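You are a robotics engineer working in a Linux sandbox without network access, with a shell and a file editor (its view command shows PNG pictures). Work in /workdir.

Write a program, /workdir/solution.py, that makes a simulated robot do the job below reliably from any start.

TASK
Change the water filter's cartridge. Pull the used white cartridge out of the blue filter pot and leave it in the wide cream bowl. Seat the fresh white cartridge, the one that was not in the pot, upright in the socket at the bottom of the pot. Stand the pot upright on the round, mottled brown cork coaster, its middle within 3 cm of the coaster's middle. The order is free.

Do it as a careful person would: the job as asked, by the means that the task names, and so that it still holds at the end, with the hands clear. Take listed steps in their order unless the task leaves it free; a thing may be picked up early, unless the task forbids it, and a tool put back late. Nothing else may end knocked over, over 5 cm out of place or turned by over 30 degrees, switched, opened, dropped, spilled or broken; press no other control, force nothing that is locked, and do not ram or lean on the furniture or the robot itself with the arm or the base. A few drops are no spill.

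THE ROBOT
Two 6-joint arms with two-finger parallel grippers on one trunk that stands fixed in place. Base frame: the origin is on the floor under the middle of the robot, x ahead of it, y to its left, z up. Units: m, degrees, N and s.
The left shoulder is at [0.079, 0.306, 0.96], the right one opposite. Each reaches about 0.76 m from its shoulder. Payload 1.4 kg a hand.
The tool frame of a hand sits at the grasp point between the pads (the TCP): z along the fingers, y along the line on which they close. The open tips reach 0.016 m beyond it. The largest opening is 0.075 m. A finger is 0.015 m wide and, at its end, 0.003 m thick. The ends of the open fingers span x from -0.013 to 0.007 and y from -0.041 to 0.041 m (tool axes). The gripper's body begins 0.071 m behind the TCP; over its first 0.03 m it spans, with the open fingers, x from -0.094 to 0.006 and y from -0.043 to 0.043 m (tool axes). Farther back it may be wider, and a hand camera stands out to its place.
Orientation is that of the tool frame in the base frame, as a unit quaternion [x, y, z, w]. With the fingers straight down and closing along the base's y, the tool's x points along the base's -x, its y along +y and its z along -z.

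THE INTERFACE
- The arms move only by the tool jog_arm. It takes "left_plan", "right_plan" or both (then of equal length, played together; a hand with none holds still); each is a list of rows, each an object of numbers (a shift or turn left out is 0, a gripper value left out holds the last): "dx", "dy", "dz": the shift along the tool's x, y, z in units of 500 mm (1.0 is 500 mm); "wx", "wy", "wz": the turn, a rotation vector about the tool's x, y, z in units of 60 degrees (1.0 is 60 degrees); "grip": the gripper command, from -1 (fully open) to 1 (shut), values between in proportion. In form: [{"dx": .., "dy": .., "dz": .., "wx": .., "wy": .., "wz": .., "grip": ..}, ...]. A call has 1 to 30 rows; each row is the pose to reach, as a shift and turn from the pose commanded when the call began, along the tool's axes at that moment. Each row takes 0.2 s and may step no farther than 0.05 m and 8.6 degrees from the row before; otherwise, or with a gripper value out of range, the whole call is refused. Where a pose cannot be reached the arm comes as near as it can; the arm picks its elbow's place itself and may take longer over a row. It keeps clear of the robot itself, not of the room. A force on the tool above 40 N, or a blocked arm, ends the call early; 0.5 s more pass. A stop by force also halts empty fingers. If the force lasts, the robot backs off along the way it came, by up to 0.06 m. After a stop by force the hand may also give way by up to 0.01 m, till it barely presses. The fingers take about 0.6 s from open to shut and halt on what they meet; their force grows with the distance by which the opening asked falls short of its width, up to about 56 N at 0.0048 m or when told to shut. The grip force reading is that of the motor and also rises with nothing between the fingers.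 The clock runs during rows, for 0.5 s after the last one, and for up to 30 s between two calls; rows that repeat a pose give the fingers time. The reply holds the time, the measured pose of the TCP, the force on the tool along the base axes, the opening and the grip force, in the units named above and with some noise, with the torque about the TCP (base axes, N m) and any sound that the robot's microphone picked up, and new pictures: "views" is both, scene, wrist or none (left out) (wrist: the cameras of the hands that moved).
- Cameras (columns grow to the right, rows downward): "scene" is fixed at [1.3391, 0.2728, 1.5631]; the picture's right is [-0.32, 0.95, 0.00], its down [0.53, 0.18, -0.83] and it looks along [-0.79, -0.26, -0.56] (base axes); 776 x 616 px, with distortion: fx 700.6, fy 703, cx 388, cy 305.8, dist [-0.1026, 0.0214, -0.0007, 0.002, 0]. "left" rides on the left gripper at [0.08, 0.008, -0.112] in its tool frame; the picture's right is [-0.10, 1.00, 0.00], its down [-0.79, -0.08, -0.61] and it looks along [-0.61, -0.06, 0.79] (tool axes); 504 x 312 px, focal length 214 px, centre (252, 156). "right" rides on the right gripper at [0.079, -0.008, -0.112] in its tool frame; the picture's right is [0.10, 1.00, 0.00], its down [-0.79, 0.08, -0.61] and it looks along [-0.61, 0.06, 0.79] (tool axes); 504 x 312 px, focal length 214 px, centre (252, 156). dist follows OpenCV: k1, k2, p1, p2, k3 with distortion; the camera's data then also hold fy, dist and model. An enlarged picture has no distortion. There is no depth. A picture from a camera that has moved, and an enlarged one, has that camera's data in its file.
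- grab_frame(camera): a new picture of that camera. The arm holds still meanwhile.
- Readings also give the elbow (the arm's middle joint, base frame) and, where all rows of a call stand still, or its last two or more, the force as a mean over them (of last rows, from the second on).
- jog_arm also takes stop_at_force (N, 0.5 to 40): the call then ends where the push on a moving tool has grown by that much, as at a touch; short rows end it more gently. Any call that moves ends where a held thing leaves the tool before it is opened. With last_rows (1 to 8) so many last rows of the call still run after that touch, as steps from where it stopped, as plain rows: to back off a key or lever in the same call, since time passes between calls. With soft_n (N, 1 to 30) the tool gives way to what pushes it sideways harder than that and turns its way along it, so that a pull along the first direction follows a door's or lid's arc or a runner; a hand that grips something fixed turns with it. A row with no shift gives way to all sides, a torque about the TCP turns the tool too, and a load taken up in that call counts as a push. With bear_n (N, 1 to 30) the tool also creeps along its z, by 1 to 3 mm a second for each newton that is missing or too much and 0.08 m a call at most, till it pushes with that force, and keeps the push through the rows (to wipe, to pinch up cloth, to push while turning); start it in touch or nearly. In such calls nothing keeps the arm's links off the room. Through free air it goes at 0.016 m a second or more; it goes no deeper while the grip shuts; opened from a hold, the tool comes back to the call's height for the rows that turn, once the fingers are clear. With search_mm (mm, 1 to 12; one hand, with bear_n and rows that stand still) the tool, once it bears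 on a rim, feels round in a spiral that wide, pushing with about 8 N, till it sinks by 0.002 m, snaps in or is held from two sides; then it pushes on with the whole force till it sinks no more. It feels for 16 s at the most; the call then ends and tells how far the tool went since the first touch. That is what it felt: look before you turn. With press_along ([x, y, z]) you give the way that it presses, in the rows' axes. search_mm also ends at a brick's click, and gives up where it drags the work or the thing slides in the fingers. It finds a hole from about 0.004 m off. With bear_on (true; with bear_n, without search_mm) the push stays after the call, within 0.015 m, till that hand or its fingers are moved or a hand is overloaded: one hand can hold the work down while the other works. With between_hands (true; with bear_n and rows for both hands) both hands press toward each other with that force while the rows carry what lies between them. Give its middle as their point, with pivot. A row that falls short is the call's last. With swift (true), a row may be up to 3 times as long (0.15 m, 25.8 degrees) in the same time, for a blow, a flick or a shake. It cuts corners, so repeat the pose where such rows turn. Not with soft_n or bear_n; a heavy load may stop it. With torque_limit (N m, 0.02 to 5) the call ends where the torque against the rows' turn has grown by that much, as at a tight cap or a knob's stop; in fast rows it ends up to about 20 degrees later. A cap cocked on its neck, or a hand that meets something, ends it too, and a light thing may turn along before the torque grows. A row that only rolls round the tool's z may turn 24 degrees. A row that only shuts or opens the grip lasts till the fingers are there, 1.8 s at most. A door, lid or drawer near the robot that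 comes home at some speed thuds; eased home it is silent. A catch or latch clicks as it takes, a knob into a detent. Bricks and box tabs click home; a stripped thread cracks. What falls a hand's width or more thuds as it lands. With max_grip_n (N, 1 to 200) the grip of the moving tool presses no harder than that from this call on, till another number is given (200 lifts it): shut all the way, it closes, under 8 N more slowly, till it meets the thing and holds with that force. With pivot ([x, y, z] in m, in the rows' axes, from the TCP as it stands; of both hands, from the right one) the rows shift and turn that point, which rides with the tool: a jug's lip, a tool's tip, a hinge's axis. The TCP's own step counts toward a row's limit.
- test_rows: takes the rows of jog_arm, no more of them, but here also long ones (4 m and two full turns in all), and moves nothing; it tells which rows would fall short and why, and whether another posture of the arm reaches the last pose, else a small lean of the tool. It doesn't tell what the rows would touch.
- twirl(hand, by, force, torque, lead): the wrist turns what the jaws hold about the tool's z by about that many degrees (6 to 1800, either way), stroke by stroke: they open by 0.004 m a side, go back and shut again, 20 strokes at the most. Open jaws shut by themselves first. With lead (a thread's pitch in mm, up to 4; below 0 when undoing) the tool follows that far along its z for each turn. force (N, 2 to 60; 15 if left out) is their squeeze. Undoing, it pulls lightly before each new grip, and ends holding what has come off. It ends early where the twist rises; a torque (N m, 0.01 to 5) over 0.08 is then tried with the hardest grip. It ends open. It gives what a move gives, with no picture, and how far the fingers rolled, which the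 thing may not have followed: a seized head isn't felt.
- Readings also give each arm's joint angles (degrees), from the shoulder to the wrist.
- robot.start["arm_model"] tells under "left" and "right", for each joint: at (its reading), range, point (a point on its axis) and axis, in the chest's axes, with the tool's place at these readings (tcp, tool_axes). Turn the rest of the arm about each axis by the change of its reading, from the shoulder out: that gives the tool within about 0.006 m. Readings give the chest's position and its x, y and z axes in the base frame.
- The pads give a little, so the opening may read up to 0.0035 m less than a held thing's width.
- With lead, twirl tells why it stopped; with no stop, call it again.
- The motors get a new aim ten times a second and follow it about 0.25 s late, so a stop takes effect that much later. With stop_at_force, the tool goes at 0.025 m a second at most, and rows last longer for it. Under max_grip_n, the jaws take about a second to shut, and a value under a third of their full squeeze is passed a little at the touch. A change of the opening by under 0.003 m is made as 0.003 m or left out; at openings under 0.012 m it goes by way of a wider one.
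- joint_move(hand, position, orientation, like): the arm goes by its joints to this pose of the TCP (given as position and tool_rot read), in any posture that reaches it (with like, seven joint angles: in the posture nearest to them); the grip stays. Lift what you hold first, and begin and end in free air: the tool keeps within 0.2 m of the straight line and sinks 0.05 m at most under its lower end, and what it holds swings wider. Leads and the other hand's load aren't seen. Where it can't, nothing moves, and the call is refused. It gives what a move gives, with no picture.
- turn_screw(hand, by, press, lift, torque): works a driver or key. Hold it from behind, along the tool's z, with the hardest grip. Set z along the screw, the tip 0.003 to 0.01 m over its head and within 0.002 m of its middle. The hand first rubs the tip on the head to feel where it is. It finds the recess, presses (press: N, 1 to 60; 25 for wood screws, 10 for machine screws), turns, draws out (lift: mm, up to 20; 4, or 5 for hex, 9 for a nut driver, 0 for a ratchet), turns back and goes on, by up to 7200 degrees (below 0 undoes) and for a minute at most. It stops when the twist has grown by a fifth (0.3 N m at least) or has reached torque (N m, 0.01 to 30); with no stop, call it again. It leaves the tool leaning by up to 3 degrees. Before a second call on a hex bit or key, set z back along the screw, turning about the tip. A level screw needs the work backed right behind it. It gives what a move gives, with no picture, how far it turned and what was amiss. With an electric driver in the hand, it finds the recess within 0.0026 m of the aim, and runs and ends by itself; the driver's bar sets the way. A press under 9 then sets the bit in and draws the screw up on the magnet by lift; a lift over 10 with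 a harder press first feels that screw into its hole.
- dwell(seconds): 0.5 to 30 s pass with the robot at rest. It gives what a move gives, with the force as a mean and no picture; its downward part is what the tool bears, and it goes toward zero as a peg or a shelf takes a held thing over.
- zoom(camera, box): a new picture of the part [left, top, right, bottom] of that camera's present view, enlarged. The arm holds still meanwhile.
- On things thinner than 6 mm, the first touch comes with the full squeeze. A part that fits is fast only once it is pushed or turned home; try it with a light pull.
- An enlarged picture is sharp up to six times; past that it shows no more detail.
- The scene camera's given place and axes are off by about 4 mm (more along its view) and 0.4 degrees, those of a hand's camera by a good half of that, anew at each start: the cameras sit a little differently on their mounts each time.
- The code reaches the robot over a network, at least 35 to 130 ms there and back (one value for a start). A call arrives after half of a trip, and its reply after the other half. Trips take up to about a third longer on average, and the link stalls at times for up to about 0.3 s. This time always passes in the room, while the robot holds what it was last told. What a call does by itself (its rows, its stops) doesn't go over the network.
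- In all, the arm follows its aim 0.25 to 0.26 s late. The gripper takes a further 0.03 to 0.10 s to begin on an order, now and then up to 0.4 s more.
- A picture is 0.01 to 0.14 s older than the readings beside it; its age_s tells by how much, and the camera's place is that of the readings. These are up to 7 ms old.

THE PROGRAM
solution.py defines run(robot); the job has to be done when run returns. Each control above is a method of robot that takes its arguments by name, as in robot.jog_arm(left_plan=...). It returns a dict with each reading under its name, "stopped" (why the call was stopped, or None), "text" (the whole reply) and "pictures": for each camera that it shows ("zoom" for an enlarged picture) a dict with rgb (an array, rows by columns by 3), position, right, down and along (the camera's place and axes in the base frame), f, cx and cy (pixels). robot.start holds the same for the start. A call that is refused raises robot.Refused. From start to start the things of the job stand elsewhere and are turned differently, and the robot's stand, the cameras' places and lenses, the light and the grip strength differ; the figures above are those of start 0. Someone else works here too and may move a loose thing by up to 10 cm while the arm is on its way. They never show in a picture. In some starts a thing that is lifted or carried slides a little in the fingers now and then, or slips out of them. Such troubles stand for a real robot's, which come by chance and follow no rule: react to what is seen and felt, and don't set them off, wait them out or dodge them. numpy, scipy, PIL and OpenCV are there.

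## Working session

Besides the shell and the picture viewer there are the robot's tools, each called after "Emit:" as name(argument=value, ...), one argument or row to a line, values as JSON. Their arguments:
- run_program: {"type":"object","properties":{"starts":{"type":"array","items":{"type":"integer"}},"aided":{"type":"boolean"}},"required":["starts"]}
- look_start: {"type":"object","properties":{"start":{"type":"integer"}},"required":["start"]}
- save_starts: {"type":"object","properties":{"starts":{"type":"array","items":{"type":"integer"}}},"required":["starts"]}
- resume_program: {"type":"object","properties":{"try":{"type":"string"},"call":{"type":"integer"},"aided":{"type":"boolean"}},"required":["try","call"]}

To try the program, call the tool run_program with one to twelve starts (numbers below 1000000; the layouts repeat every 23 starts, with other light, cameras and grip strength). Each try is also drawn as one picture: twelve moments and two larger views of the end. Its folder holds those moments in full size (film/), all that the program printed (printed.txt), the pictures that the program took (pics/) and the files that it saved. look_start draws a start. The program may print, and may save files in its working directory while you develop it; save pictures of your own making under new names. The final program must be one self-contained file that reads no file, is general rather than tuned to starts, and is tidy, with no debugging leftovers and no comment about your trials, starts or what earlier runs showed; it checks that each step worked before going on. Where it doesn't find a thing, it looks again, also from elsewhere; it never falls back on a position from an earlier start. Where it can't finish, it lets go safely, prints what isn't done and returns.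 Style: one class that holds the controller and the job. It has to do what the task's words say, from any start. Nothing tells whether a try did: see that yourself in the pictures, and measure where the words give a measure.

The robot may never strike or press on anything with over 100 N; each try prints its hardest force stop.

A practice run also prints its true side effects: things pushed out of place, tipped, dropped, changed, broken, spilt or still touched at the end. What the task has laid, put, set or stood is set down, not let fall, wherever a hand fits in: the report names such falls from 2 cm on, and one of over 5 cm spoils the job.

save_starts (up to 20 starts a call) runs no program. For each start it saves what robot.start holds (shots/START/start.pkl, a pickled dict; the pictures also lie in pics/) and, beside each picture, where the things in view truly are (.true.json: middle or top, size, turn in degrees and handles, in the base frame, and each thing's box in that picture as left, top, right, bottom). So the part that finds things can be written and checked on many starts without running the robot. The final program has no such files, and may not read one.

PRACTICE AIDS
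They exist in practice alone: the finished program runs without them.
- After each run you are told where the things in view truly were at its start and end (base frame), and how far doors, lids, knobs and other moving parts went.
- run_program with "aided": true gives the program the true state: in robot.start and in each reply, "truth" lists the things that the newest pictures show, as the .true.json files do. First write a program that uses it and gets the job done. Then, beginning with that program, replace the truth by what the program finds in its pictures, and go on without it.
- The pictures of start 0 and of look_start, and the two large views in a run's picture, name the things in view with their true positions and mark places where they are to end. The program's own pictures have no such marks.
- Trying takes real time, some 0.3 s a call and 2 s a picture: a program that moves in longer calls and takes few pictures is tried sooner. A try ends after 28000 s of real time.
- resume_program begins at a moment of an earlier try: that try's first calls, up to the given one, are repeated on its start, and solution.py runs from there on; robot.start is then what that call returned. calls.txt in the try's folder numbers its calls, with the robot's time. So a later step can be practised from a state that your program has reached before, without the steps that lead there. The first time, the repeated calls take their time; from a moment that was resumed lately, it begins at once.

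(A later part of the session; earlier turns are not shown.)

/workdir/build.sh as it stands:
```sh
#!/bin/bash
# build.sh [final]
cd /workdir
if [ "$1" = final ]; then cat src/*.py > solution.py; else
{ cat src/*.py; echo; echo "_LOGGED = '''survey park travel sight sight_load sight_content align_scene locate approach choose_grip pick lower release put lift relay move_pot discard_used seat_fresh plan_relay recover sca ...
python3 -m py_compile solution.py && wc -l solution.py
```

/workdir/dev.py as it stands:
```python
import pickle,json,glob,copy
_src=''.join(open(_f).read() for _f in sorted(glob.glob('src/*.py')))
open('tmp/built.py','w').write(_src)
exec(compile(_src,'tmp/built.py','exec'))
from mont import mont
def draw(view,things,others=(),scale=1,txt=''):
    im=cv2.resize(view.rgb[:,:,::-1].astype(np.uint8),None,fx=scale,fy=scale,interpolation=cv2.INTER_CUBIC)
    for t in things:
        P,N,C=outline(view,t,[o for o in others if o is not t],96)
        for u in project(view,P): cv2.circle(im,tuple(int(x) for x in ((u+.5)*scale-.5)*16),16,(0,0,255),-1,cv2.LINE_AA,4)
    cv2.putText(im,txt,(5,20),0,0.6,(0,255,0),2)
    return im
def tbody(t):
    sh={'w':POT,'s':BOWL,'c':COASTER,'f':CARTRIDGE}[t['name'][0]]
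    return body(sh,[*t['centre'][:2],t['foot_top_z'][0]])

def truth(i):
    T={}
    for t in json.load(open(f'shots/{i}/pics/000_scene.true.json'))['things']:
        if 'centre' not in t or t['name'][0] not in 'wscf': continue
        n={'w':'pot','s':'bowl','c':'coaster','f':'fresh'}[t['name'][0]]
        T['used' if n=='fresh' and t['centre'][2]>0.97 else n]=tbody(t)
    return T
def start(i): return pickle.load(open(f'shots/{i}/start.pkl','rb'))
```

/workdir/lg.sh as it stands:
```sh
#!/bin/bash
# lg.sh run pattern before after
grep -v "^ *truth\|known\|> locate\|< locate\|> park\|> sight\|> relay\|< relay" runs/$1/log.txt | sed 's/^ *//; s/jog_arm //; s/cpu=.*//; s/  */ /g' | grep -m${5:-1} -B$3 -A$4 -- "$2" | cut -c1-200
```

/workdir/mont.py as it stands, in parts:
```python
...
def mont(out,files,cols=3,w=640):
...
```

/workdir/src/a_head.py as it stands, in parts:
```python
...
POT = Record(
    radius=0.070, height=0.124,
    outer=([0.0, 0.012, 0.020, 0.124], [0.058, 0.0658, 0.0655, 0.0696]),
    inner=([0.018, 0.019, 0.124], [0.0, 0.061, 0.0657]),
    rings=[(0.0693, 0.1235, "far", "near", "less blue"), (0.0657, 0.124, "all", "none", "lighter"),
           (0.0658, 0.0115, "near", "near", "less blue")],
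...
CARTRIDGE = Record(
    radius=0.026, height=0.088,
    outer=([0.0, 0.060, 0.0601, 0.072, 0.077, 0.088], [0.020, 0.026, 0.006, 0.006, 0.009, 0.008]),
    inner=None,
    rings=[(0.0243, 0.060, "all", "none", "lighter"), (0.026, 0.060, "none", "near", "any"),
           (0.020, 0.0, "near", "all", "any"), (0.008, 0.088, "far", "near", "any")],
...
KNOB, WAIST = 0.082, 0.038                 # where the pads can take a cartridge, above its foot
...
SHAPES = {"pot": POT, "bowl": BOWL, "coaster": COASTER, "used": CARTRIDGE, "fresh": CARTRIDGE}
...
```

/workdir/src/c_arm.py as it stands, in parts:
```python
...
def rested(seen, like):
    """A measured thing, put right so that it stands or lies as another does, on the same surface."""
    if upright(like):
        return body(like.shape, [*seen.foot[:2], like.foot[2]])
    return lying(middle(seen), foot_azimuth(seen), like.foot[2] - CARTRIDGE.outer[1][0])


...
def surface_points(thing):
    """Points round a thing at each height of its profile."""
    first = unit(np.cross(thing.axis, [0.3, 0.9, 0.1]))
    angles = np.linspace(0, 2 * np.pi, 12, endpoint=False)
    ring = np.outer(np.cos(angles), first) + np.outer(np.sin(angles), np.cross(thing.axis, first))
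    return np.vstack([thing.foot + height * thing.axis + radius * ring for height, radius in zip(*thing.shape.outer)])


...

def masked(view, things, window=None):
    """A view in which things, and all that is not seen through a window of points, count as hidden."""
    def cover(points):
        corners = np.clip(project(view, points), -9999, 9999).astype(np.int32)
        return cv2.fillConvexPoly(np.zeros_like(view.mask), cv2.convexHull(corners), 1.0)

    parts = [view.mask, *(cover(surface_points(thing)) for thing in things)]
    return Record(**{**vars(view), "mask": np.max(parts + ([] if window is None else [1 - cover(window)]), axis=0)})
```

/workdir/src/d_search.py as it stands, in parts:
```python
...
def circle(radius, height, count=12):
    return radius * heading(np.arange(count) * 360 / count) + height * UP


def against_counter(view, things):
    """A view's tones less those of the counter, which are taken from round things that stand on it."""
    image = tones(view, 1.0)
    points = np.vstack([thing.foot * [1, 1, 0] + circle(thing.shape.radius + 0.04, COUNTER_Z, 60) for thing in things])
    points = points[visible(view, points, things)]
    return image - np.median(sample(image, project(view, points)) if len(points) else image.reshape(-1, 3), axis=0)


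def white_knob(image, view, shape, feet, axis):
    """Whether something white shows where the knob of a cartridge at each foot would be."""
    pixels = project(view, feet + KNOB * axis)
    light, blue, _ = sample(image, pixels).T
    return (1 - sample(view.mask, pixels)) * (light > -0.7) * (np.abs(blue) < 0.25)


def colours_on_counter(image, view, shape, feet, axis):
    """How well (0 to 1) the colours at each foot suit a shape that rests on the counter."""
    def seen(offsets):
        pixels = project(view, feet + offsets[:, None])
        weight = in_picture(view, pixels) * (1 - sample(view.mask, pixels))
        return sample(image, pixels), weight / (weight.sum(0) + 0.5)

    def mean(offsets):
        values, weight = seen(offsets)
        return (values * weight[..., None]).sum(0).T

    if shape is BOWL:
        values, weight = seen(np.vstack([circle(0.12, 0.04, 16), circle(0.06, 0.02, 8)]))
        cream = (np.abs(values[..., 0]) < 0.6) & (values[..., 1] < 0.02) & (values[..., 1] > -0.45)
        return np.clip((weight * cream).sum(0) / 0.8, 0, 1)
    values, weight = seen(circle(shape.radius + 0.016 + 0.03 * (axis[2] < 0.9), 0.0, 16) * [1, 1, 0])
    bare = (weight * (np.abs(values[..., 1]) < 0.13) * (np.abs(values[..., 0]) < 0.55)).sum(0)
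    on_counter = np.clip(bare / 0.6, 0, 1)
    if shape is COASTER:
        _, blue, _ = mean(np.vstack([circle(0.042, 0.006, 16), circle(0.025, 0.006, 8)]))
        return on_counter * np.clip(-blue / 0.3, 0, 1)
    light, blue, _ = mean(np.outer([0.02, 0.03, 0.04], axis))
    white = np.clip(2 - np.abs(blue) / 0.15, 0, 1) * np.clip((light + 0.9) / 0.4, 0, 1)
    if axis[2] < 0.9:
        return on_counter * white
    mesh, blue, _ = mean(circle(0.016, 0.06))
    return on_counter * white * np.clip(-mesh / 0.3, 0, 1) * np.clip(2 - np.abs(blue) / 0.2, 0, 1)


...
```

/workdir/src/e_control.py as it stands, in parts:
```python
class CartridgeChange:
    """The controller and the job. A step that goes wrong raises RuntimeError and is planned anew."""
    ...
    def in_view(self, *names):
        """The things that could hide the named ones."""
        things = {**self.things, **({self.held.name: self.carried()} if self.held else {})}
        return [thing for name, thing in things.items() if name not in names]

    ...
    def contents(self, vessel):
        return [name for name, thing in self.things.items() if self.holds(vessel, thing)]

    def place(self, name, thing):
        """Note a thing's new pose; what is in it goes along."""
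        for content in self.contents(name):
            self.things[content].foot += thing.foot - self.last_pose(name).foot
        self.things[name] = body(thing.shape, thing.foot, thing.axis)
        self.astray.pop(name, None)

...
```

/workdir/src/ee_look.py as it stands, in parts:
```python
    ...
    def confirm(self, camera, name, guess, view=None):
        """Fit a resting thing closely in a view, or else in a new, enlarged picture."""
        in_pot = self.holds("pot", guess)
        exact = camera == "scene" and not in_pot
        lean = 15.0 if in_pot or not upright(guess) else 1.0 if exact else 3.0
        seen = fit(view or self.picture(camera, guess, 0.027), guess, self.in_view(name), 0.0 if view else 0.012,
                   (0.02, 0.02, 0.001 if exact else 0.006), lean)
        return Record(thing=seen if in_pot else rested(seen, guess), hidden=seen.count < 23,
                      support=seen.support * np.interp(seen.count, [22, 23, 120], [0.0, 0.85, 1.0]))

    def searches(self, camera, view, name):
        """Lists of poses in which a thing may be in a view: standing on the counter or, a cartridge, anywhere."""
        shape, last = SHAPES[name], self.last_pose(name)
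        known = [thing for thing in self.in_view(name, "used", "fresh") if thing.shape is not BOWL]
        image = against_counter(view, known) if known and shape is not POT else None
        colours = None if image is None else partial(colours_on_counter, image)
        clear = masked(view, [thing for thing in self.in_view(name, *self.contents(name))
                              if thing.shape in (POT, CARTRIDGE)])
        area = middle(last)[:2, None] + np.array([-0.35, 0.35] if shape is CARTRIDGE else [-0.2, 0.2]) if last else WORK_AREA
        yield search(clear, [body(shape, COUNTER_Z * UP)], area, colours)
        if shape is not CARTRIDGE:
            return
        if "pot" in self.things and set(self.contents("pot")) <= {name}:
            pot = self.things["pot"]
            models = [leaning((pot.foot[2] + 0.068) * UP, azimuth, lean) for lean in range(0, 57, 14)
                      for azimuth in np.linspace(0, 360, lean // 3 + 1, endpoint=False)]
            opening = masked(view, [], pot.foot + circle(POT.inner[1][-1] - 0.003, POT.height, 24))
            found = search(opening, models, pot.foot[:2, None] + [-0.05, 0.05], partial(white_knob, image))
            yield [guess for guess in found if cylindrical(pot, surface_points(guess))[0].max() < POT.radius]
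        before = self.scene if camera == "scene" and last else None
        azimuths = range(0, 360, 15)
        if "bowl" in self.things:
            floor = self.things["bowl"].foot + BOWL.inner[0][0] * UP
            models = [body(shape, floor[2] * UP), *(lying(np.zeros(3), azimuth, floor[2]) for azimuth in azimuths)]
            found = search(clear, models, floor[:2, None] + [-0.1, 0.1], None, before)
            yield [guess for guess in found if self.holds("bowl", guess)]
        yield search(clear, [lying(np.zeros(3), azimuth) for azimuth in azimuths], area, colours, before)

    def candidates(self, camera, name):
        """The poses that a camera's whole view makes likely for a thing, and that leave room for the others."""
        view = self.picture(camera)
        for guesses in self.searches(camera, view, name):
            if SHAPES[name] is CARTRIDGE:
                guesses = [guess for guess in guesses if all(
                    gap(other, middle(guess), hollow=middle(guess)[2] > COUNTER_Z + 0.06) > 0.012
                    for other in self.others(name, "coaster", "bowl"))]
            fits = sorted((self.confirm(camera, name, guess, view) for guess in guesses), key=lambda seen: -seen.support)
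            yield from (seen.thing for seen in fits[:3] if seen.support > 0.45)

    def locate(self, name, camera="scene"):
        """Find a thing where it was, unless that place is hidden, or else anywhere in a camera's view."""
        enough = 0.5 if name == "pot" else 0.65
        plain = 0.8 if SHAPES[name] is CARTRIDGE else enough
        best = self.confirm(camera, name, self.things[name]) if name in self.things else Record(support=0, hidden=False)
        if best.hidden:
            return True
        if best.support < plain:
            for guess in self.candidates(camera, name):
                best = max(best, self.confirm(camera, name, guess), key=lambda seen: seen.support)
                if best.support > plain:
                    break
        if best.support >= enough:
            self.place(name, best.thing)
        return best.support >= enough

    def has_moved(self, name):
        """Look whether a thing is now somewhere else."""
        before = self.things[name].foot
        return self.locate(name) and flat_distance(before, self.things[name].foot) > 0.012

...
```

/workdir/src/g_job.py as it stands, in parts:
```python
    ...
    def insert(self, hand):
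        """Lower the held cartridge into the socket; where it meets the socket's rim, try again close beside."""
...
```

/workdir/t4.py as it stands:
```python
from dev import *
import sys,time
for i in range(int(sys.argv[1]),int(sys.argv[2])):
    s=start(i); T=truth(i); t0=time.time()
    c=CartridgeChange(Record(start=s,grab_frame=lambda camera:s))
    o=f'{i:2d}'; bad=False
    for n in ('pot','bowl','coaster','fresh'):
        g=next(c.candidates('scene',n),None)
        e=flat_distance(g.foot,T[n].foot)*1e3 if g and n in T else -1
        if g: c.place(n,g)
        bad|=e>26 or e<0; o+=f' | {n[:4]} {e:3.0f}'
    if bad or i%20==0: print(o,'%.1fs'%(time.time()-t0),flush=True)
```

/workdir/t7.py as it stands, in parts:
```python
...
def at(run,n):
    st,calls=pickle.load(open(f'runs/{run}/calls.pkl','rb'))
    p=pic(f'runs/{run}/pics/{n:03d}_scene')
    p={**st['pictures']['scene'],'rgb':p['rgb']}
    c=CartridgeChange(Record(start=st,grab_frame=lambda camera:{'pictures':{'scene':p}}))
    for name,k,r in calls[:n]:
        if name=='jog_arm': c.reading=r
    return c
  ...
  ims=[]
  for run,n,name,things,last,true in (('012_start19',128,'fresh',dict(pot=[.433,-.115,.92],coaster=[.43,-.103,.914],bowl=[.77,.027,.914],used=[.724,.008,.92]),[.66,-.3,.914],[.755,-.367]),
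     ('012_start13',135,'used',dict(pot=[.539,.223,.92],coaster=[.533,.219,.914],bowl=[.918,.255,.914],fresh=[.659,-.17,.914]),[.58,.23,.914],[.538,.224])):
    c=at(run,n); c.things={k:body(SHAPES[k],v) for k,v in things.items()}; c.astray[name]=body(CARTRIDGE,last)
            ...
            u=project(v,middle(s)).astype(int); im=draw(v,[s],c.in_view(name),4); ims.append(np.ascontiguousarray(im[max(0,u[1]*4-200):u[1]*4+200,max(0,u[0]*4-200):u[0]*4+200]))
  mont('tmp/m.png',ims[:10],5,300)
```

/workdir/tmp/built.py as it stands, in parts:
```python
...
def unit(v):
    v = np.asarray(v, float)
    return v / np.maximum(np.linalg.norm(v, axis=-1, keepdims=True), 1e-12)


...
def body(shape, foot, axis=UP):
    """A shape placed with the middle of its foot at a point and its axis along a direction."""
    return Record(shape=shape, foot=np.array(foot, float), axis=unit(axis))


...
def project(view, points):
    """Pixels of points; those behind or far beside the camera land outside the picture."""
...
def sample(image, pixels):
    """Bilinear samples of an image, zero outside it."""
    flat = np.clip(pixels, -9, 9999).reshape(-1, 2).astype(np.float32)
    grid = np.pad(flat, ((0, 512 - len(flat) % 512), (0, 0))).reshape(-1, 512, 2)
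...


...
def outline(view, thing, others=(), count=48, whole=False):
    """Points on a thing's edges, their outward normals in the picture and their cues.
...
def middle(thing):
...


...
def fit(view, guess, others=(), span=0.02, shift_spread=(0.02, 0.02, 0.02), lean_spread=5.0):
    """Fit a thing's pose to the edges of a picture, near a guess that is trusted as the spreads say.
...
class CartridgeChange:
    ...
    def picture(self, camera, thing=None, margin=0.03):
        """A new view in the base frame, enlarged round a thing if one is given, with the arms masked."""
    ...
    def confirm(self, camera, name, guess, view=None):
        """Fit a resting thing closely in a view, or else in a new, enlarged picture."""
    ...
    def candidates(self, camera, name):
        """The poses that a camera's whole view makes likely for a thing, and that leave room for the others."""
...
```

```bash
cd /workdir; cat > tmp/a.py <<'E'
import sys; sys.path.insert(0,'/workdir')
from t7 import *
ims=[]
def show(c,v,s,name,txt):
    u=project(v,middle(s)).astype(int); im=np.pad(draw(v,[s],c.in_view(name),4),((200,200),(200,200),(0,0))); im=np.ascontiguousarray(im[u[1]*4:u[1]*4+400,u[0]*4:u[0]*4+400]); cv2.putText(im,txt,(5,390),0,.8,(0,255,0),2); ims.append(im)
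for i in (23,36):
    s=start(i); c=CartridgeChange(Record(start=s,grab_frame=lambda camera:s))
    for n in ('pot','bowl','coaster'): c.place(n,next(c.candidates('scene',n)))
    v=c.picture('scene')
    for g in list(c.candidates('scene','fresh'))[:2]:
        r=c.confirm('scene','fresh',g,v); show(c,v,g,'fresh','%.2f'%r.support)
for run,n,name,things,last,pick in (('012_start19',128,'fresh',dict(pot=[.433,-.115,.92],coaster=[.43,-.103,.914],bowl=[.77,.027,.914],used=[.724,.008,.92]),[.66,-.3,.914],[0,1]),
     ('012_start13',135,'used',dict(pot=[.539,.223,.92],coaster=[.533,.219,.914],bowl=[.918,.255,.914],fresh=[.659,-.17,.914]),[.58,.23,.914],[1,4,5,6])):
    c=at(run,n); c.things={k:body(SHAPES[k],v) for k,v in things.items()}; c.astray[name]=body(CARTRIDGE,last)
    v=c.picture('scene')
    for k in ('pot','bowl'):
        s=fit(v,c.things[k],[],0.03,(.02,.02,.001),1.); c.things[k]=rested(s,c.things[k])
    G=list(c.candidates('scene',name)); im=against_counter(v,[c.things['pot']])
    for k in pick:
        g=G[k]; show(c,v,g,name,str(sample(im,project(v,g.foot+KNOB*g.axis)[None])[0].round(2)))
mont('tmp/m.png',ims,5,300)
E
python3 tmp/a.py
```

```text
(no output)
```

View /workdir/tmp/m.png

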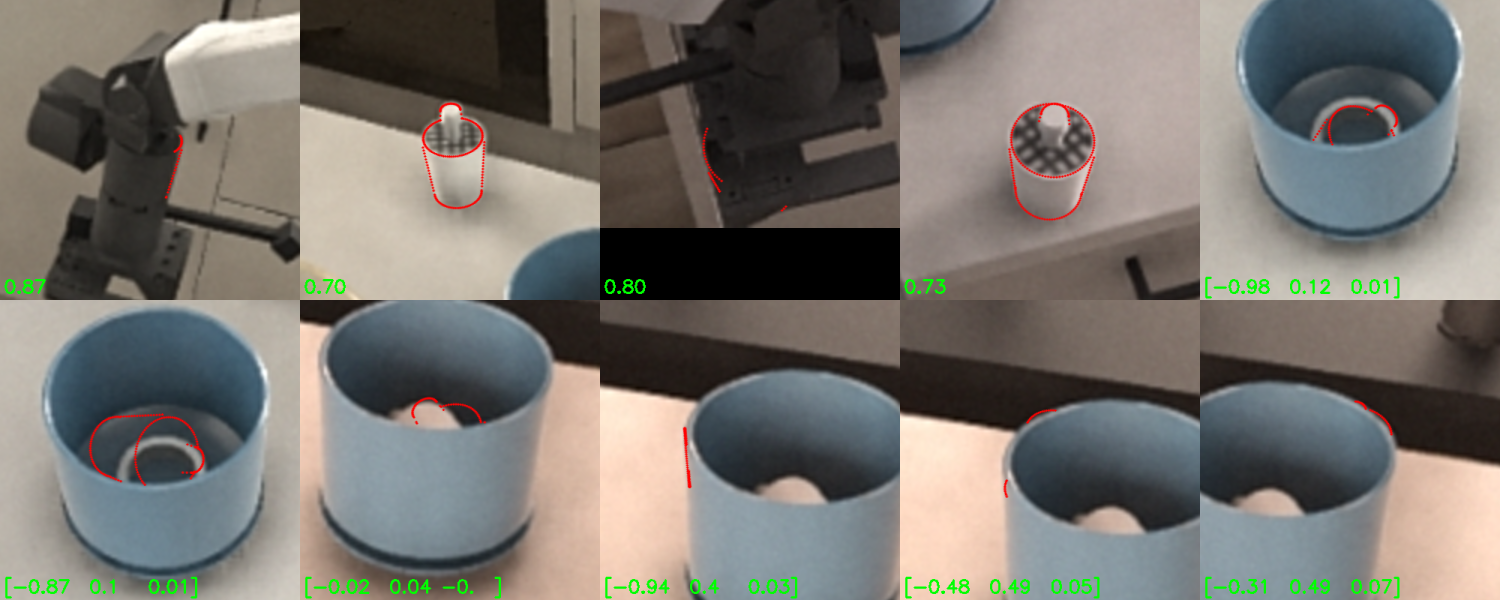

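```bash
cd /workdir; python3 - <<'E'
def sub(f,a,b):
    s=open(f).read(); assert s.count(a)==1,(f,a,s.count(a)); open(f,'w').write(s.replace(a,b))
def cut(f,a,b,new):
    s=open(f).read(); i=s.index(a); j=s.index(b,i) if b else len(s); open(f,'w').write(s[:i]+new+s[j:])
f='src/d_search.py'
cut(f,'''    pixels = project(view, feet + KNOB * axis)''','\n\ndef colours_on','''    pixels = project(view, feet + KNOB * axis + circle(0.004, 0.0, 6)[:, None])
    light, blue, _ = np.moveaxis(sample(image, pixels), -1, 0)
    return ((sample(view.mask, pixels) < 0.5) & (light > -0.6) & (np.abs(blue) < 0.25)).all(0)
''')
f='src/ee_look.py'
cut(f,'''        return Record(thing=seen if in_pot''','    def searches','''        share = seen.count / len(outline(view, seen, count=96, whole=True)[0])
        return Record(thing=seen if in_pot else rested(seen, guess), support=seen.support, share=share,
                      score=seen.support * min(1.0, share / (0.3 if in_pot else 0.65)))

''')
sub(f,'''        seen = fit(view or self.picture(camera, guess, 0.027), guess, self.in_view(name), 0.0 if view else 0.012,
                   (0.02, 0.02, 0.001 if exact else 0.006), lean)''','''        view, span = (view, 0.0) if view else (self.picture(camera, guess, 0.027), 0.012)
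        seen = fit(view, guess, self.in_view(name), span, (0.02, 0.02, 0.001 if exact else 0.006), lean)''')
sub(f,'''key=lambda seen: -seen.support)
            yield from (seen.thing for seen in fits[:3] if seen.support > 0.45)''','''key=lambda seen: -seen.score)
            yield from (seen.thing for seen in fits[:3] if seen.score > 0.45)''')
cut(f,'''        best = self.confirm(camera, name, self.things[name]) if''','    def has_moved','''        best = Record(score=0.0)
        if name in self.things:
            best = self.confirm(camera, name, self.things[name])
            if best.share < 0.15 or (best.share < 0.55 and best.support > enough):
                return True
        if best.score < plain:
            for guess in self.candidates(camera, name):
                best = max(best, self.confirm(camera, name, guess), key=lambda seen: seen.score)
                if best.score > plain:
                    break
        if best.score >= enough:
            self.place(name, best.thing)
        return best.score >= enough

''')
E
python3 t7.py; python3 t4.py 0 80; ./build.sh
```

```text
012_start19 [ 0.423 -0.109  0.988] [ 0.06 -0.71  0.7 ] err 421 sup 0.48 n 155 [ 0.06 -0.71  0.7 ] 1.1s
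012_start19 [ 0.436 -0.134  0.988] [-0.53  0.04  0.85] err 395 sup 0.59 n 131 [-0.59 -0.04  0.8 ] 1.1s
012_start19 [ 0.758 -0.365  0.938] [ 0.87 -0.49  0.1 ] err 4 sup 0.88 n 196 [ 0.86 -0.49  0.14] 12.7s
012_start19 [ 0.755 -0.347  0.938] [0.61 0.78 0.1 ] err 20 sup 0.54 n 196 [0.59 0.77 0.24] 12.7s
012_start13 [0.396 0.113 0.958] [0. 0. 1.] err 180 sup 0.46 n 162 [0.01 0.06 1.  ] 0.8s
012_start13 [0.549 0.241 0.987] [ 0.29 -0.4   0.87] err 21 sup 0.71 n 59 [ 0.33 -0.33  0.88] 1.2s
012_start13 [0.515 0.228 0.988] [ 0.81 -0.16  0.56] err 23 sup 0.60 n 99 [ 0.81 -0.15  0.56] 1.2s
012_start13 [0.419 0.169 0.938] [-0.29  0.95  0.1 ] err 131 sup 1.00 n 84 [-0.29  0.95  0.07] 12.6s
 0 | pot   7 | bowl   6 | coas   6 | fres   5 3.4s
20 | pot  10 | bowl   7 | coas  11 | fres   8 3.2s
40 | pot   8 | bowl  14 | coas  10 | fres  11 3.1s
60 | pot   5 | bowl   6 | coas   6 | fres   6 3.4s
1666 solution.py
```

```bash
cd /workdir; python3 - <<'E'
def sub(f,a,b):
    s=open(f).read(); assert s.count(a)==1,(f,a,s.count(a)); open(f,'w').write(s.replace(a,b))
def cut(f,a,b,new):
    s=open(f).read(); i=s.index(a); j=s.index(b,i) if b else len(s); open(f,'w').write(s[:i]+new+s[j:])
cut('src/c_arm.py','def masked(',None,'''def masked(view, things, window=None):
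    """A view in which the pot and cartridges among things, and all outside a window of points, count as hidden."""
    def cover(points):
        corners = np.clip(project(view, points), -9999, 9999).astype(np.int32)
        return cv2.fillConvexPoly(np.zeros_like(view.mask), cv2.convexHull(corners), 1.0)

    parts = [view.mask] if window is None else [view.mask, 1 - cover(window)]
    for thing in things:
        if thing.shape in (POT, CARTRIDGE):
            points = surface_points(thing)
            parts.append(cover(points + 0.007 * unit(points - middle(thing))))
    return Record(**{**vars(view), "mask": np.max(parts, axis=0)})
''')
f='src/ee_look.py'
sub(f,'''        clear = masked(view, [thing for thing in self.in_view(name, *self.contents(name))
                              if thing.shape in (POT, CARTRIDGE)])
''','''        clear = masked(view, self.in_view(name, *self.contents(name)))
''')
sub(f,'''        seen = fit(view, guess, self.in_view(name), span, (0.02''','''        if guess.shape is CARTRIDGE and not in_pot:
            view = masked(view, self.in_view(name))
        seen = fit(view, guess, self.in_view(name), span, (0.02''')
E
python3 t7.py; python3 t4.py 0 46; ./build.sh
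```

```text
012_start19 [ 0.423 -0.109  0.988] [ 0.06 -0.71  0.7 ] err 421 sup 0.48 n 155 [ 0.06 -0.71  0.7 ] 1.4s
012_start19 [ 0.436 -0.134  0.988] [-0.53  0.04  0.85] err 395 sup 0.59 n 131 [-0.59 -0.04  0.8 ] 1.4s
012_start19 [0.672 0.069 0.944] [-0.24  0.96  0.1 ] err 444 sup 0.44 n 143 [-0.44  0.86  0.25] 2.5s
012_start19 [ 0.758 -0.365  0.938] [ 0.87 -0.49  0.1 ] err 4 sup 0.88 n 196 [ 0.86 -0.49  0.14] 15.0s
012_start19 [ 0.755 -0.347  0.938] [0.61 0.78 0.1 ] err 20 sup 0.54 n 196 [0.59 0.77 0.24] 15.1s
012_start13 [0.549 0.241 0.987] [ 0.29 -0.4   0.87] err 21 sup 0.71 n 59 [ 0.33 -0.33  0.88] 1.4s
012_start13 [0.515 0.228 0.988] [ 0.81 -0.16  0.56] err 23 sup 0.60 n 99 [ 0.81 -0.15  0.56] 1.5s
 0 | pot   7 | bowl   6 | coas   6 | fres   5 3.9s
20 | pot  10 | bowl   7 | coas  11 | fres   8 3.3s
40 | pot   8 | bowl  14 | coas  10 | fres  11 3.1s
1671 solution.py
```

Emit:
run_program(
  starts=[0,1,4,8,13,15,19,6,11,12,14,18],
  aided=true,
)

```text
start 0: the program ran to its end; ended at 190 s after 144 calls; force stops 0; side effects: none; picture: runs/013_start0/film.png
truly, at the start (base frame, m): filter cartridge middle [0.52, -0.068, 0.978], turned -90.0 degrees; stoneware fruit bowl middle [0.786, 0.087, 0.948], turned -176.0 degrees; filter cartridge middle [0.729, -0.25, 0.958], turned -61.0 degrees; water filter pot middle [0.52, -0.068, 0.976], turned -90.0 degrees; cork coaster middle [0.416, 0.094, 0.917], turned 57.0 degrees
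truly, at the end (base frame, m): filter cartridge middle [0.732, 0.095, 0.964], turned -56.0 degrees; stoneware fruit bowl middle [0.786, 0.087, 0.948], turned -176.0 degrees; filter cartridge middle [0.413, 0.097, 0.984], turned -18.0 degrees; water filter pot middle [0.413, 0.098, 0.982], turned -75.0 degrees; cork coaster middle [0.416, 0.094, 0.917], turned 57.0 degrees
truly, parts that move: island top drawer slides from 0 (shut) to 440 (open) mm: 0 at the start, 0 to 0 on the way, 0 at the end
The job is done.

start 1: the program ran to its end; ended at 163 s after 122 calls; force stops 0; side effects: none; picture: runs/013_start1/film.png
truly, at the start (base frame, m): filter cartridge middle [0.439, 0.0, 0.978], turned -90.0 degrees; stoneware fruit bowl middle [0.766, 0.255, 0.948], turned -91.0 degrees; filter cartridge middle [0.608, -0.036, 0.958], turned -106.0 degrees; cartridge seat in the filter pot top [0.439, 0.0, 0.933], turned -90.0 degrees; water filter pot middle [0.439, 0.0, 0.976], turned -90.0 degrees; cork coaster middle [0.366, 0.188, 0.917], turned 178.0 degrees
truly, at the end (base frame, m): filter cartridge middle [0.713, 0.26, 0.964], turned -60.0 degrees; stoneware fruit bowl middle [0.766, 0.255, 0.948], turned -91.0 degrees; filter cartridge middle [0.361, 0.184, 0.984], turned -73.0 degrees; cartridge seat in the filter pot top [0.36, 0.183, 0.939], turned -59.0 degrees; water filter pot middle [0.36, 0.183, 0.982], turned -59.0 degrees; cork coaster middle [0.366, 0.188, 0.917], turned 178.0 degrees
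truly, parts that move: island top drawer slides from 0 (shut) to 440 (open) mm: 0 at the start, 0 to 0 on the way, 0 at the end
The job is done.

start 4: the program ran to its end; ended at 306 s after 220 calls; force stops 0; side effects: none; picture: runs/013_start4/film.png
truly, at the start (base frame, m): filter cartridge middle [0.651, -0.057, 0.978], turned -45.0 degrees; stoneware fruit bowl middle [0.725, 0.325, 0.948], turned -127.0 degrees; filter cartridge middle [0.754, 0.01, 0.958], turned -97.0 degrees; water filter pot middle [0.651, -0.057, 0.976], turned -45.0 degrees; cork coaster middle [0.427, 0.078, 0.917], turned -103.0 degrees
truly, at the end (base frame, m): filter cartridge middle [0.689, 0.326, 0.964], turned -1.0 degrees; stoneware fruit bowl middle [0.725, 0.325, 0.948], turned -127.0 degrees; filter cartridge middle [0.426, 0.078, 0.984], turned -63.0 degrees; water filter pot middle [0.424, 0.078, 0.982], turned -34.0 degrees; cork coaster middle [0.427, 0.078, 0.917], turned -103.0 degrees
truly, parts that move: island top drawer slides from 0 (shut) to 440 (open) mm: 0 at the start, 0 to 0 on the way, 0 at the end
Trouble: something is in the way of the pot.
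Trouble: something is in the way of the pot.
Trouble: the pot slipped out of the fingers.
Trouble: the fresh cartridge is not where it was seen.
The job is done.

start 8: the program ran to its end; ended at 308 s after 203 calls; force stops 0; side effects: none; picture: runs/013_start8/film.png
truly, at the start (base frame, m): filter cartridge middle [0.52, 0.059, 0.978], turned -90.0 degrees; stoneware fruit bowl middle [0.805, 0.224, 0.948], turned 13.0 degrees; filter cartridge middle [0.717, -0.016, 0.958], turned -4.0 degrees; cartridge seat in the filter pot top [0.52, 0.059, 0.933], turned -90.0 degrees; water filter pot middle [0.52, 0.059, 0.976], turned -90.0 degrees; cork coaster middle [0.411, 0.219, 0.917], turned 28.0 degrees
truly, at the end (base frame, m): filter cartridge middle [0.765, 0.227, 0.964], turned -123.0 degrees; stoneware fruit bowl middle [0.805, 0.224, 0.948], turned 13.0 degrees; filter cartridge middle [0.425, 0.228, 0.984], turned 22.0 degrees; water filter pot middle [0.423, 0.229, 0.982], turned -80.0 degrees; cork coaster middle [0.413, 0.22, 0.917], turned 28.0 degrees
truly, parts that move: island top drawer slides from 0 (shut) to 440 (open) mm: 0 at the start, 0 to 0 on the way, 0 at the end
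Trouble: the used cartridge slipped out of the fingers.
The job is done.

start 13: the program ran to its end; ended at 227 s after 162 calls; force stops 0; side effects: none; picture: runs/013_start13/film.png
truly, at the start (base frame, m): filter cartridge middle [0.611, 0.0, 0.978], turned -90.0 degrees; stoneware fruit bowl middle [0.918, 0.255, 0.948], turned -72.0 degrees; filter cartridge middle [0.659, -0.17, 0.958], turned 112.0 degrees; cartridge seat in the filter pot top [0.611, 0.0, 0.933], turned -90.0 degrees; water filter pot middle [0.611, 0.0, 0.976], turned -90.0 degrees; cork coaster middle [0.533, 0.219, 0.917], turned 159.0 degrees
truly, at the end (base frame, m): filter cartridge middle [0.858, 0.208, 0.945], turned -179.0 degrees; stoneware fruit bowl middle [0.918, 0.255, 0.948], turned -72.0 degrees; filter cartridge middle [0.523, 0.225, 0.984], turned 117.0 degrees; water filter pot middle [0.521, 0.225, 0.982], turned -35.0 degrees; cork coaster middle [0.533, 0.219, 0.917], turned 159.0 degrees
truly, parts that move: island top drawer slides from 0 (shut) to 440 (open) mm: 0 at the start, 0 to 0 on the way, 0 at the end
Trouble: the fresh cartridge is not where it was seen.
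The job is done.

start 15: the program ran to its end; ended at 745 s after 523 calls; force stops 0; side effects: none; picture: runs/013_start15/film.png
truly, at the start (base frame, m): filter cartridge middle [0.531, -0.1, 0.978], turned -90.0 degrees; stoneware fruit bowl middle [0.807, 0.139, 0.948], turned -12.0 degrees; filter cartridge middle [0.808, -0.14, 0.958], turned 119.0 degrees; water filter pot middle [0.531, -0.1, 0.976], turned -90.0 degrees; cork coaster middle [0.502, 0.089, 0.917], turned -86.0 degrees
truly, at the end (base frame, m): filter cartridge middle [0.748, 0.147, 0.964], turned -45.0 degrees; stoneware fruit bowl middle [0.807, 0.139, 0.948], turned -12.0 degrees; filter cartridge middle [0.813, -0.145, 0.958], turned 118.0 degrees; water filter pot middle [0.494, 0.101, 0.982], turned -59.0 degrees; cork coaster middle [0.502, 0.089, 0.917], turned -86.0 degrees
truly, parts that move: island top drawer slides from 0 (shut) to 440 (open) mm: 0 at the start, 0 to 0 on the way, 0 at the end
Trouble: the fresh cartridge is just out of reach.
Trouble: the fresh cartridge is just out of reach.
Trouble: the fresh cartridge is just out of reach.
Trouble: the fresh cartridge is just out of reach.
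Trouble: the fresh cartridge is just out of reach.
Trouble: the fresh cartridge is just out of reach.
Trouble: the fresh cartridge is just out of reach.
Trouble: the fresh cartridge is just out of reach.
Trouble: the fresh cartridge is just out of reach.
Trouble: the fresh cartridge is just out of reach.
Trouble: the fresh cartridge is just out of reach.
Trouble: the fresh cartridge is just out of reach.
Trouble: the fresh cartridge is just out of reach.
Trouble: the fresh cartridge is just out of reach.
Trouble: the fresh cartridge is just out of reach.
Trouble: the fresh cartridge is just out of reach.
Trouble: the fresh cartridge is just out of reach.
Trouble: the fresh cartridge is just out of reach.
Trouble: the fresh cartridge is just out of reach.
Trouble: the fresh cartridge is just out of reach.
Trouble: the fresh cartridge is just out of reach.
Trouble: the fresh cartridge is not where it was seen.
Not found: the fresh cartridge.
Not done: the fresh cartridge is not in the socket.

start 19: the program ran to its end; ended at 176 s after 122 calls; force stops 0; side effects: none; picture: runs/013_start19/film.png
truly, at the start (base frame, m): filter cartridge middle [0.47, -0.272, 0.978], turned -90.0 degrees; stoneware fruit bowl middle [0.77, 0.027, 0.948], turned -76.0 degrees; filter cartridge middle [0.708, -0.335, 0.958], turned 27.0 degrees; water filter pot middle [0.47, -0.272, 0.976], turned -90.0 degrees; cork coaster middle [0.43, -0.103, 0.917], turned -106.0 degrees
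truly, at the end (base frame, m): filter cartridge middle [0.723, 0.011, 0.964], turned -91.0 degrees; stoneware fruit bowl middle [0.77, 0.027, 0.948], turned -76.0 degrees; filter cartridge middle [0.432, -0.113, 0.984], turned 57.0 degrees; water filter pot middle [0.43, -0.113, 0.982], turned -108.0 degrees; cork coaster middle [0.431, -0.103, 0.917], turned -106.0 degrees
truly, parts that move: island top drawer slides from 0 (shut) to 440 (open) mm: 0 at the start, 0 to 0 on the way, 0 at the end
The job is done.

start 6: the program ran to its end; ended at 224 s after 165 calls; force stops 0; side effects: none; picture: runs/013_start6/film.png
truly, at the start (base frame, m): filter cartridge middle [0.539, -0.05, 0.978], turned -90.0 degrees; stoneware fruit bowl middle [0.772, 0.264, 0.948], turned 170.0 degrees; filter cartridge middle [0.715, -0.159, 0.958], turned -168.0 degrees; water filter pot middle [0.539, -0.05, 0.976], turned -90.0 degrees; cork coaster middle [0.502, 0.138, 0.917], turned 116.0 degrees
truly, at the end (base frame, m): filter cartridge middle [0.731, 0.251, 0.964], turned -61.0 degrees; stoneware fruit bowl middle [0.772, 0.264, 0.948], turned 170.0 degrees; filter cartridge middle [0.508, 0.131, 0.984], turned -149.0 degrees; cartridge seat in the filter pot top [0.507, 0.131, 0.939], turned -85.0 degrees; water filter pot middle [0.507, 0.131, 0.982], turned -85.0 degrees; cork coaster middle [0.502, 0.138, 0.917], turned 116.0 degrees
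truly, parts that move: island top drawer slides from 0 (shut) to 440 (open) mm: 0 at the start, 0 to 0 on the way, 0 at the end
Trouble: the socket is out of reach.
Trouble: the fresh cartridge is not where it was seen.
The job is done.

start 11: the program ran to its end; ended at 213 s after 157 calls; force stops 0; side effects: none; picture: runs/013_start11/film.png
truly, at the start (base frame, m): filter cartridge middle [0.57, -0.095, 0.978], turned -90.0 degrees; stoneware fruit bowl middle [0.746, 0.211, 0.948], turned -93.0 degrees; filter cartridge middle [0.667, -0.217, 0.958], turned -64.0 degrees; water filter pot middle [0.57, -0.095, 0.976], turned -90.0 degrees; cork coaster middle [0.494, 0.148, 0.917], turned 68.0 degrees
truly, at the end (base frame, m): filter cartridge middle [0.712, 0.219, 0.964], turned -41.0 degrees; stoneware fruit bowl middle [0.746, 0.211, 0.948], turned -93.0 degrees; filter cartridge middle [0.493, 0.163, 0.984], turned -25.0 degrees; water filter pot middle [0.492, 0.163, 0.982], turned -53.0 degrees; cork coaster middle [0.494, 0.148, 0.917], turned 68.0 degrees
truly, parts that move: island top drawer slides from 0 (shut) to 440 (open) mm: 0 at the start, 0 to 0 on the way, 0 at the end
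The job is done.

start 12: the program ran to its end; ended at 1085 s after 575 calls; force stops 0; side effects: none; picture: runs/013_start12/film.png
truly, at the start (base frame, m): filter cartridge middle [0.436, 0.0, 0.978], turned -90.0 degrees; stoneware fruit bowl middle [0.746, 0.256, 0.948], turned -113.0 degrees; filter cartridge middle [0.599, -0.042, 0.958], turned -139.0 degrees; water filter pot middle [0.436, 0.0, 0.976], turned -90.0 degrees; cork coaster middle [0.404, 0.204, 0.917], turned -26.0 degrees
truly, at the end (base frame, m): filter cartridge middle [0.412, 0.221, 0.984], turned -50.0 degrees; stoneware fruit bowl middle [0.746, 0.256, 0.948], turned -113.0 degrees; filter cartridge middle [0.599, -0.042, 0.958], turned -139.0 degrees; cartridge seat in the filter pot top [0.406, 0.2, 0.939], turned -65.0 degrees; water filter pot middle [0.406, 0.2, 0.982], turned -65.0 degrees; cork coaster middle [0.404, 0.204, 0.917], turned -26.0 degrees
truly, parts that move: island top drawer slides from 0 (shut) to 440 (open) mm: 0 at the start, 0 to 0 on the way, 0 at the end
Trouble: the pot slipped out of the fingers.
Trouble: the used cartridge slipped out of the fingers.
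Trouble: the left hand did not arrive.
Trouble: the left hand did not arrive.
Trouble: the left hand did not arrive.
Trouble: the left hand did not arrive.
Trouble: the left hand did not arrive.
Trouble: the left hand did not arrive.
Trouble: the left hand did not arrive.
Trouble: the left hand did not arrive.
Trouble: the left hand did not arrive.
Trouble: the left hand did not arrive.
Trouble: the left hand did not arrive.
Trouble: the left hand did not arrive.
Trouble: the left hand did not arrive.
Trouble: the left hand did not arrive.
Trouble: the left hand did not arrive.
Trouble: the left hand did not arrive.
Trouble: the left hand did not arrive.
Trouble: the left hand did not arrive.
Trouble: the left hand did not arrive.
Trouble: the left hand did not arrive.
Trouble: the left hand did not arrive.
Not found: the used cartridge.
Not done: the used cartridge is not in the bowl.
Not done: the fresh cartridge is not in the socket.

start 14: the program ran to its end; ended at 282 s after 174 calls; force stops 0; side effects: none; picture: runs/013_start14/film.png
truly, at the start (base frame, m): filter cartridge middle [0.511, -0.2, 0.978], turned -90.0 degrees; stoneware fruit bowl middle [0.735, 0.075, 0.948], turned -5.0 degrees; filter cartridge middle [0.684, -0.257, 0.958], turned 161.0 degrees; water filter pot middle [0.511, -0.2, 0.976], turned -90.0 degrees; cork coaster middle [0.47, 0.002, 0.917], turned -20.0 degrees
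truly, at the end (base frame, m): filter cartridge middle [0.718, 0.082, 0.964], turned -30.0 degrees; stoneware fruit bowl middle [0.735, 0.075, 0.948], turned -5.0 degrees; filter cartridge middle [0.479, -0.001, 0.984], turned -169.0 degrees; water filter pot middle [0.477, -0.001, 0.982], turned -55.0 degrees
truly, parts that move: island top drawer slides from 0 (shut) to 440 (open) mm: 0 at the start, 0 to 0 on the way, 0 at the end
Trouble: the pot slipped out of the fingers.
The job is done.

start 18: the program ran to its end; ended at 266 s after 191 calls; force stops 0; side effects: none; picture: runs/013_start18/film.png
truly, at the start (base frame, m): filter cartridge middle [0.52, 0.038, 0.978], turned -90.0 degrees; stoneware fruit bowl middle [0.718, 0.316, 0.948], turned 88.0 degrees; filter cartridge middle [0.641, -0.005, 0.958], turned 29.0 degrees; cartridge seat in the filter pot top [0.52, 0.038, 0.933], turned -90.0 degrees; water filter pot middle [0.52, 0.038, 0.976], turned -90.0 degrees; cork coaster middle [0.449, 0.201, 0.917], turned 80.0 degrees
truly, at the end (base frame, m): filter cartridge middle [0.687, 0.308, 0.964], turned -58.0 degrees; stoneware fruit bowl middle [0.718, 0.316, 0.948], turned 88.0 degrees; filter cartridge middle [0.449, 0.199, 0.984], turned 44.0 degrees; cartridge seat in the filter pot top [0.448, 0.2, 0.939], turned -69.0 degrees; water filter pot middle [0.448, 0.2, 0.982], turned -69.0 degrees; cork coaster middle [0.45, 0.201, 0.917], turned 80.0 degrees
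truly, parts that move: island top drawer slides from 0 (shut) to 440 (open) mm: 0 at the start, 0 to 0 on the way, 0 at the end
Trouble: the socket is out of reach.
Trouble: the fresh cartridge is not where it was seen.
The job is done.
```

```bash
cd /workdir; ./lg.sh 013_start12 "used cartridge slipped" 12 32; grep "truth filter cartridge " runs/013_start12/log.txt | tail -1; ./lg.sh 013_start8 "used cartridge slipped" 8 3;  grep "truth filter cartridge " runs/013_start8/log.txt | uniq | tail -8
```

```text
#69 left n=6 t=88.7 p=[0.3801, 0.2073, 1.0499] F=[2.9, 0.0, 1.7] w=0.0399 g=0.1 
fit[24] pot d=[-1.1523 0.4118 -1.1766] lean=0.9 sup=0.76 n=160
< sight view drop=-0.3 twist=[ 1.5642 -1.2985 0. ] thing=<[0.4046 0.2 0.92 ] [0. 0. 1.]> 
> choose_grip used plan_bowl ['left'] {cost=0.4740, hand=left, pose=([0.4056 0.1984 1.0211] z=[ 0.6785 -0.199 -0.7071]), height=0.0820, opening=0.0400}
< choose_grip {cost=0.4860, hand=left, pose=([0.4062 0.198 1.0211] z=[ 0.6784 -0.1995 -0.7071]), height=0.0820, opening=0.0400} 
#71 left n=6 t=90.7 p=[0.3918, 0.2021, 1.0365] F=[-0.5, 0.4, 2.1] w=0.0399 g=0.2 
#72 left n=7 t=92.7 p=[0.4057, 0.198, 1.0196] F=[-0.6, 2.2, 0.4] w=0.0399 g=0.1 
< approach {cost=0.4860, hand=left, pose=([0.4062 0.198 1.0211] z=[ 0.6784 -0.1995 -0.7071]), height=0.0820, opening=0.0400} 
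#73 left n=3 t=94.0 p=[0.4057, 0.1979, 1.0196] F=[0.1, 0.8, 2.0] w=0.0168 g=52.7 
> lift left
#74 left n=8 t=96.2 p=[0.404, 0.1983, 1.0477] F=[-3.4, 1.0, -3.2] w=0.0168 g=53.0 
#75 left n=6 t=98.0 p=[0.4076, 0.1984, 1.0823] F=[0.8, 0.2, -0.3] w=0.0 g=40.8 stopped in row 5 (left hand): the held thing left the tool; the commanded pose is now the measured one
! lift: RuntimeError('the used cartridge slipped out of the fingers')
! pick: RuntimeError('the used cartridge slipped out of the fingers')
! discard_used: RuntimeError('the used cartridge slipped out of the fingers')
> recover
> travel left ([0.3048 0.414 1.13 ] z=[ 0.5826 0.2717 -0.766 ])
#76 left n=12 t=101.1 p=[0.3042, 0.4139, 1.1288] F=[-0.5, -1.4, -3.7] w=0.0 g=40.8 
> survey
fit[25] pot d=[ 1.754 3.8695 -0.2898] lean=0.3 sup=0.74 n=222
fit[26] bowl d=[-0.045 -0.058 0.0851] lean=0.8 sup=0.98 n=95
fit[27] used d=[ 0.0047 0.0139 -0.5081] lean=0.4 sup=0.97 n=189
fit[28] used d=[-10.7147 5.7226 1.5051] lean=2.6 sup=0.48 n=77
fit[29] used d=[-10.6437 10.2351 0.8028] lean=6.7 sup=0.40 n=106
fit[30] used d=[-1.4029 1.7222 4.662 ] lean=7.3 sup=0.37 n=154
< survey ['used'] 
> travel left ([0.2337 0.5067 1.13 ] z=[ 0.4132 0.4924 -0.766 ])
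#84 left n=7 t=118.5 p=[0.233, 0.5055, 1.1298] F=[0.8, -1.4, -2.3] w=0.0 g=40.6 
> travel right ([ 0.2337 -0.5069 1.13 ] z=[ 0.4132 -0.4924 -0.766 ])
#85 right n=7 t=120.5 p=[0.2363, -0.5074, 1.1368] F=[1.6, -0.8, 3.1] w=0.075 g=0.0 
> survey
fit[31] pot d=[ 0.0119 0.0052 -0.2867] lean=0.3 sup=0.74 n=222
fit[32] bowl d=[ 0.0178 -0.0199 0.0678] lean=0.8 sup=0.98 n=95
fit[33] used d=[ 0.0012 0.0142 -0.5067] lean=0.4 sup=0.97 n=189
fit[34] used d=[10.4513 -4.265 -1.8263] lean=0.9 sup=0.42 n=116
fit[35] used d=[-10.0435 6.8069 0.7427] lean=2.4 sup=0.47 n=62
fit[36] used d=[ 0.2524 0.9106 -0.6842] lean=2.6 sup=0.42 n=109
fit[37] used d=[-0.5241 -0.44 5.0228] lean=6.6 sup=0.47 n=196
fit[38] used d=[-0.7114 1.8303 4.656 ] lean=7.2 sup=0.37 n=154
< survey ['used'] 
> scan used
> travel left ([0.3058 0.1278 1.14 ] z=[ 0.3069 -0.2149 -0.9272])
#95 left n=18 t=140.3 p=[0.33, 0.1137, 1.1463] F=[-1.4, 2.6, -4.1] w=0.0 g=40.7 
#96 left n=6 t=142.1 p=[0.3333, 0.1099, 1.1493] F=[-2.7, 2.1, -4.1] w=0.0 g=40.6 
#97 left n=6 t=143.9 p=[0.3322, 0.1091, 1.1487] F=[0.0, 1.2, 1.1] w=0.0 g=40.7 
   truth filter cartridge [0.412, 0.221, 0.984] [0.928, 1.04] {'tilt': 51}
< choose_grip {cost=1.1594, hand=left, pose=([0.4125 0.2195 1.0217] z=[ 0.7468 -0.1705 -0.6428]), height=0.0820, opening=0.0400} 
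#53 left n=6 t=69.0 p=[0.3968, 0.2227, 1.0364] F=[-0.2, 0.8, -1.0] w=0.0397 g=0.1 
#54 left n=7 t=71.0 p=[0.412, 0.2198, 1.0236] F=[-1.8, 0.2, 0.8] w=0.0397 g=0.0 
< approach {cost=1.1594, hand=left, pose=([0.4125 0.2195 1.0217] z=[ 0.7468 -0.1705 -0.6428]), height=0.0820, opening=0.0400} 
#55 left n=3 t=72.8 p=[0.4124, 0.2195, 1.0225] F=[-2.1, 1.4, 0.7] w=0.0166 g=53.9 
> lift left
#56 left n=8 t=75.0 p=[0.4105, 0.22, 1.0513] F=[-2.1, -0.1, -3.6] w=0.0168 g=53.5 
#57 left n=6 t=76.6 p=[0.4149, 0.219, 1.0896] F=[-0.4, 0.0, -2.4] w=0.0 g=41.9 stopped in row 6 (left hand): the held thing left the tool; the commanded pose is now the measured one
! lift: RuntimeError('the used cartridge slipped out of the fingers')
! pick: RuntimeError('the used cartridge slipped out of the fingers')
! discard_used: RuntimeError('the used cartridge slipped out of the fingers')
> recover
   truth filter cartridge [0.409, 0.224, 0.984] [0.94, 1.028] {'tilt': 0}
   truth filter cartridge [0.419, 0.244, 0.983] [0.927, 1.039] {'tilt': 51}
           truth filter cartridge [0.509, 0.218, 1.14] [1.092, 1.189] {'tilt': 52}
         truth filter cartridge [0.485, 0.061, 0.965] [0.927, 1.002] {'tilt': 89}
   truth filter cartridge [0.483, 0.063, 0.939] [0.901, 0.976] {'tilt': 84}
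         truth filter cartridge [0.482, 0.064, 0.963] [0.926, 1.0] {'tilt': 84}
       truth filter cartridge [0.761, 0.225, 0.988] [0.944, 1.032] {'tilt': 0}
   truth filter cartridge [0.765, 0.227, 0.964] [0.92, 1.008] {'tilt': 0}
```

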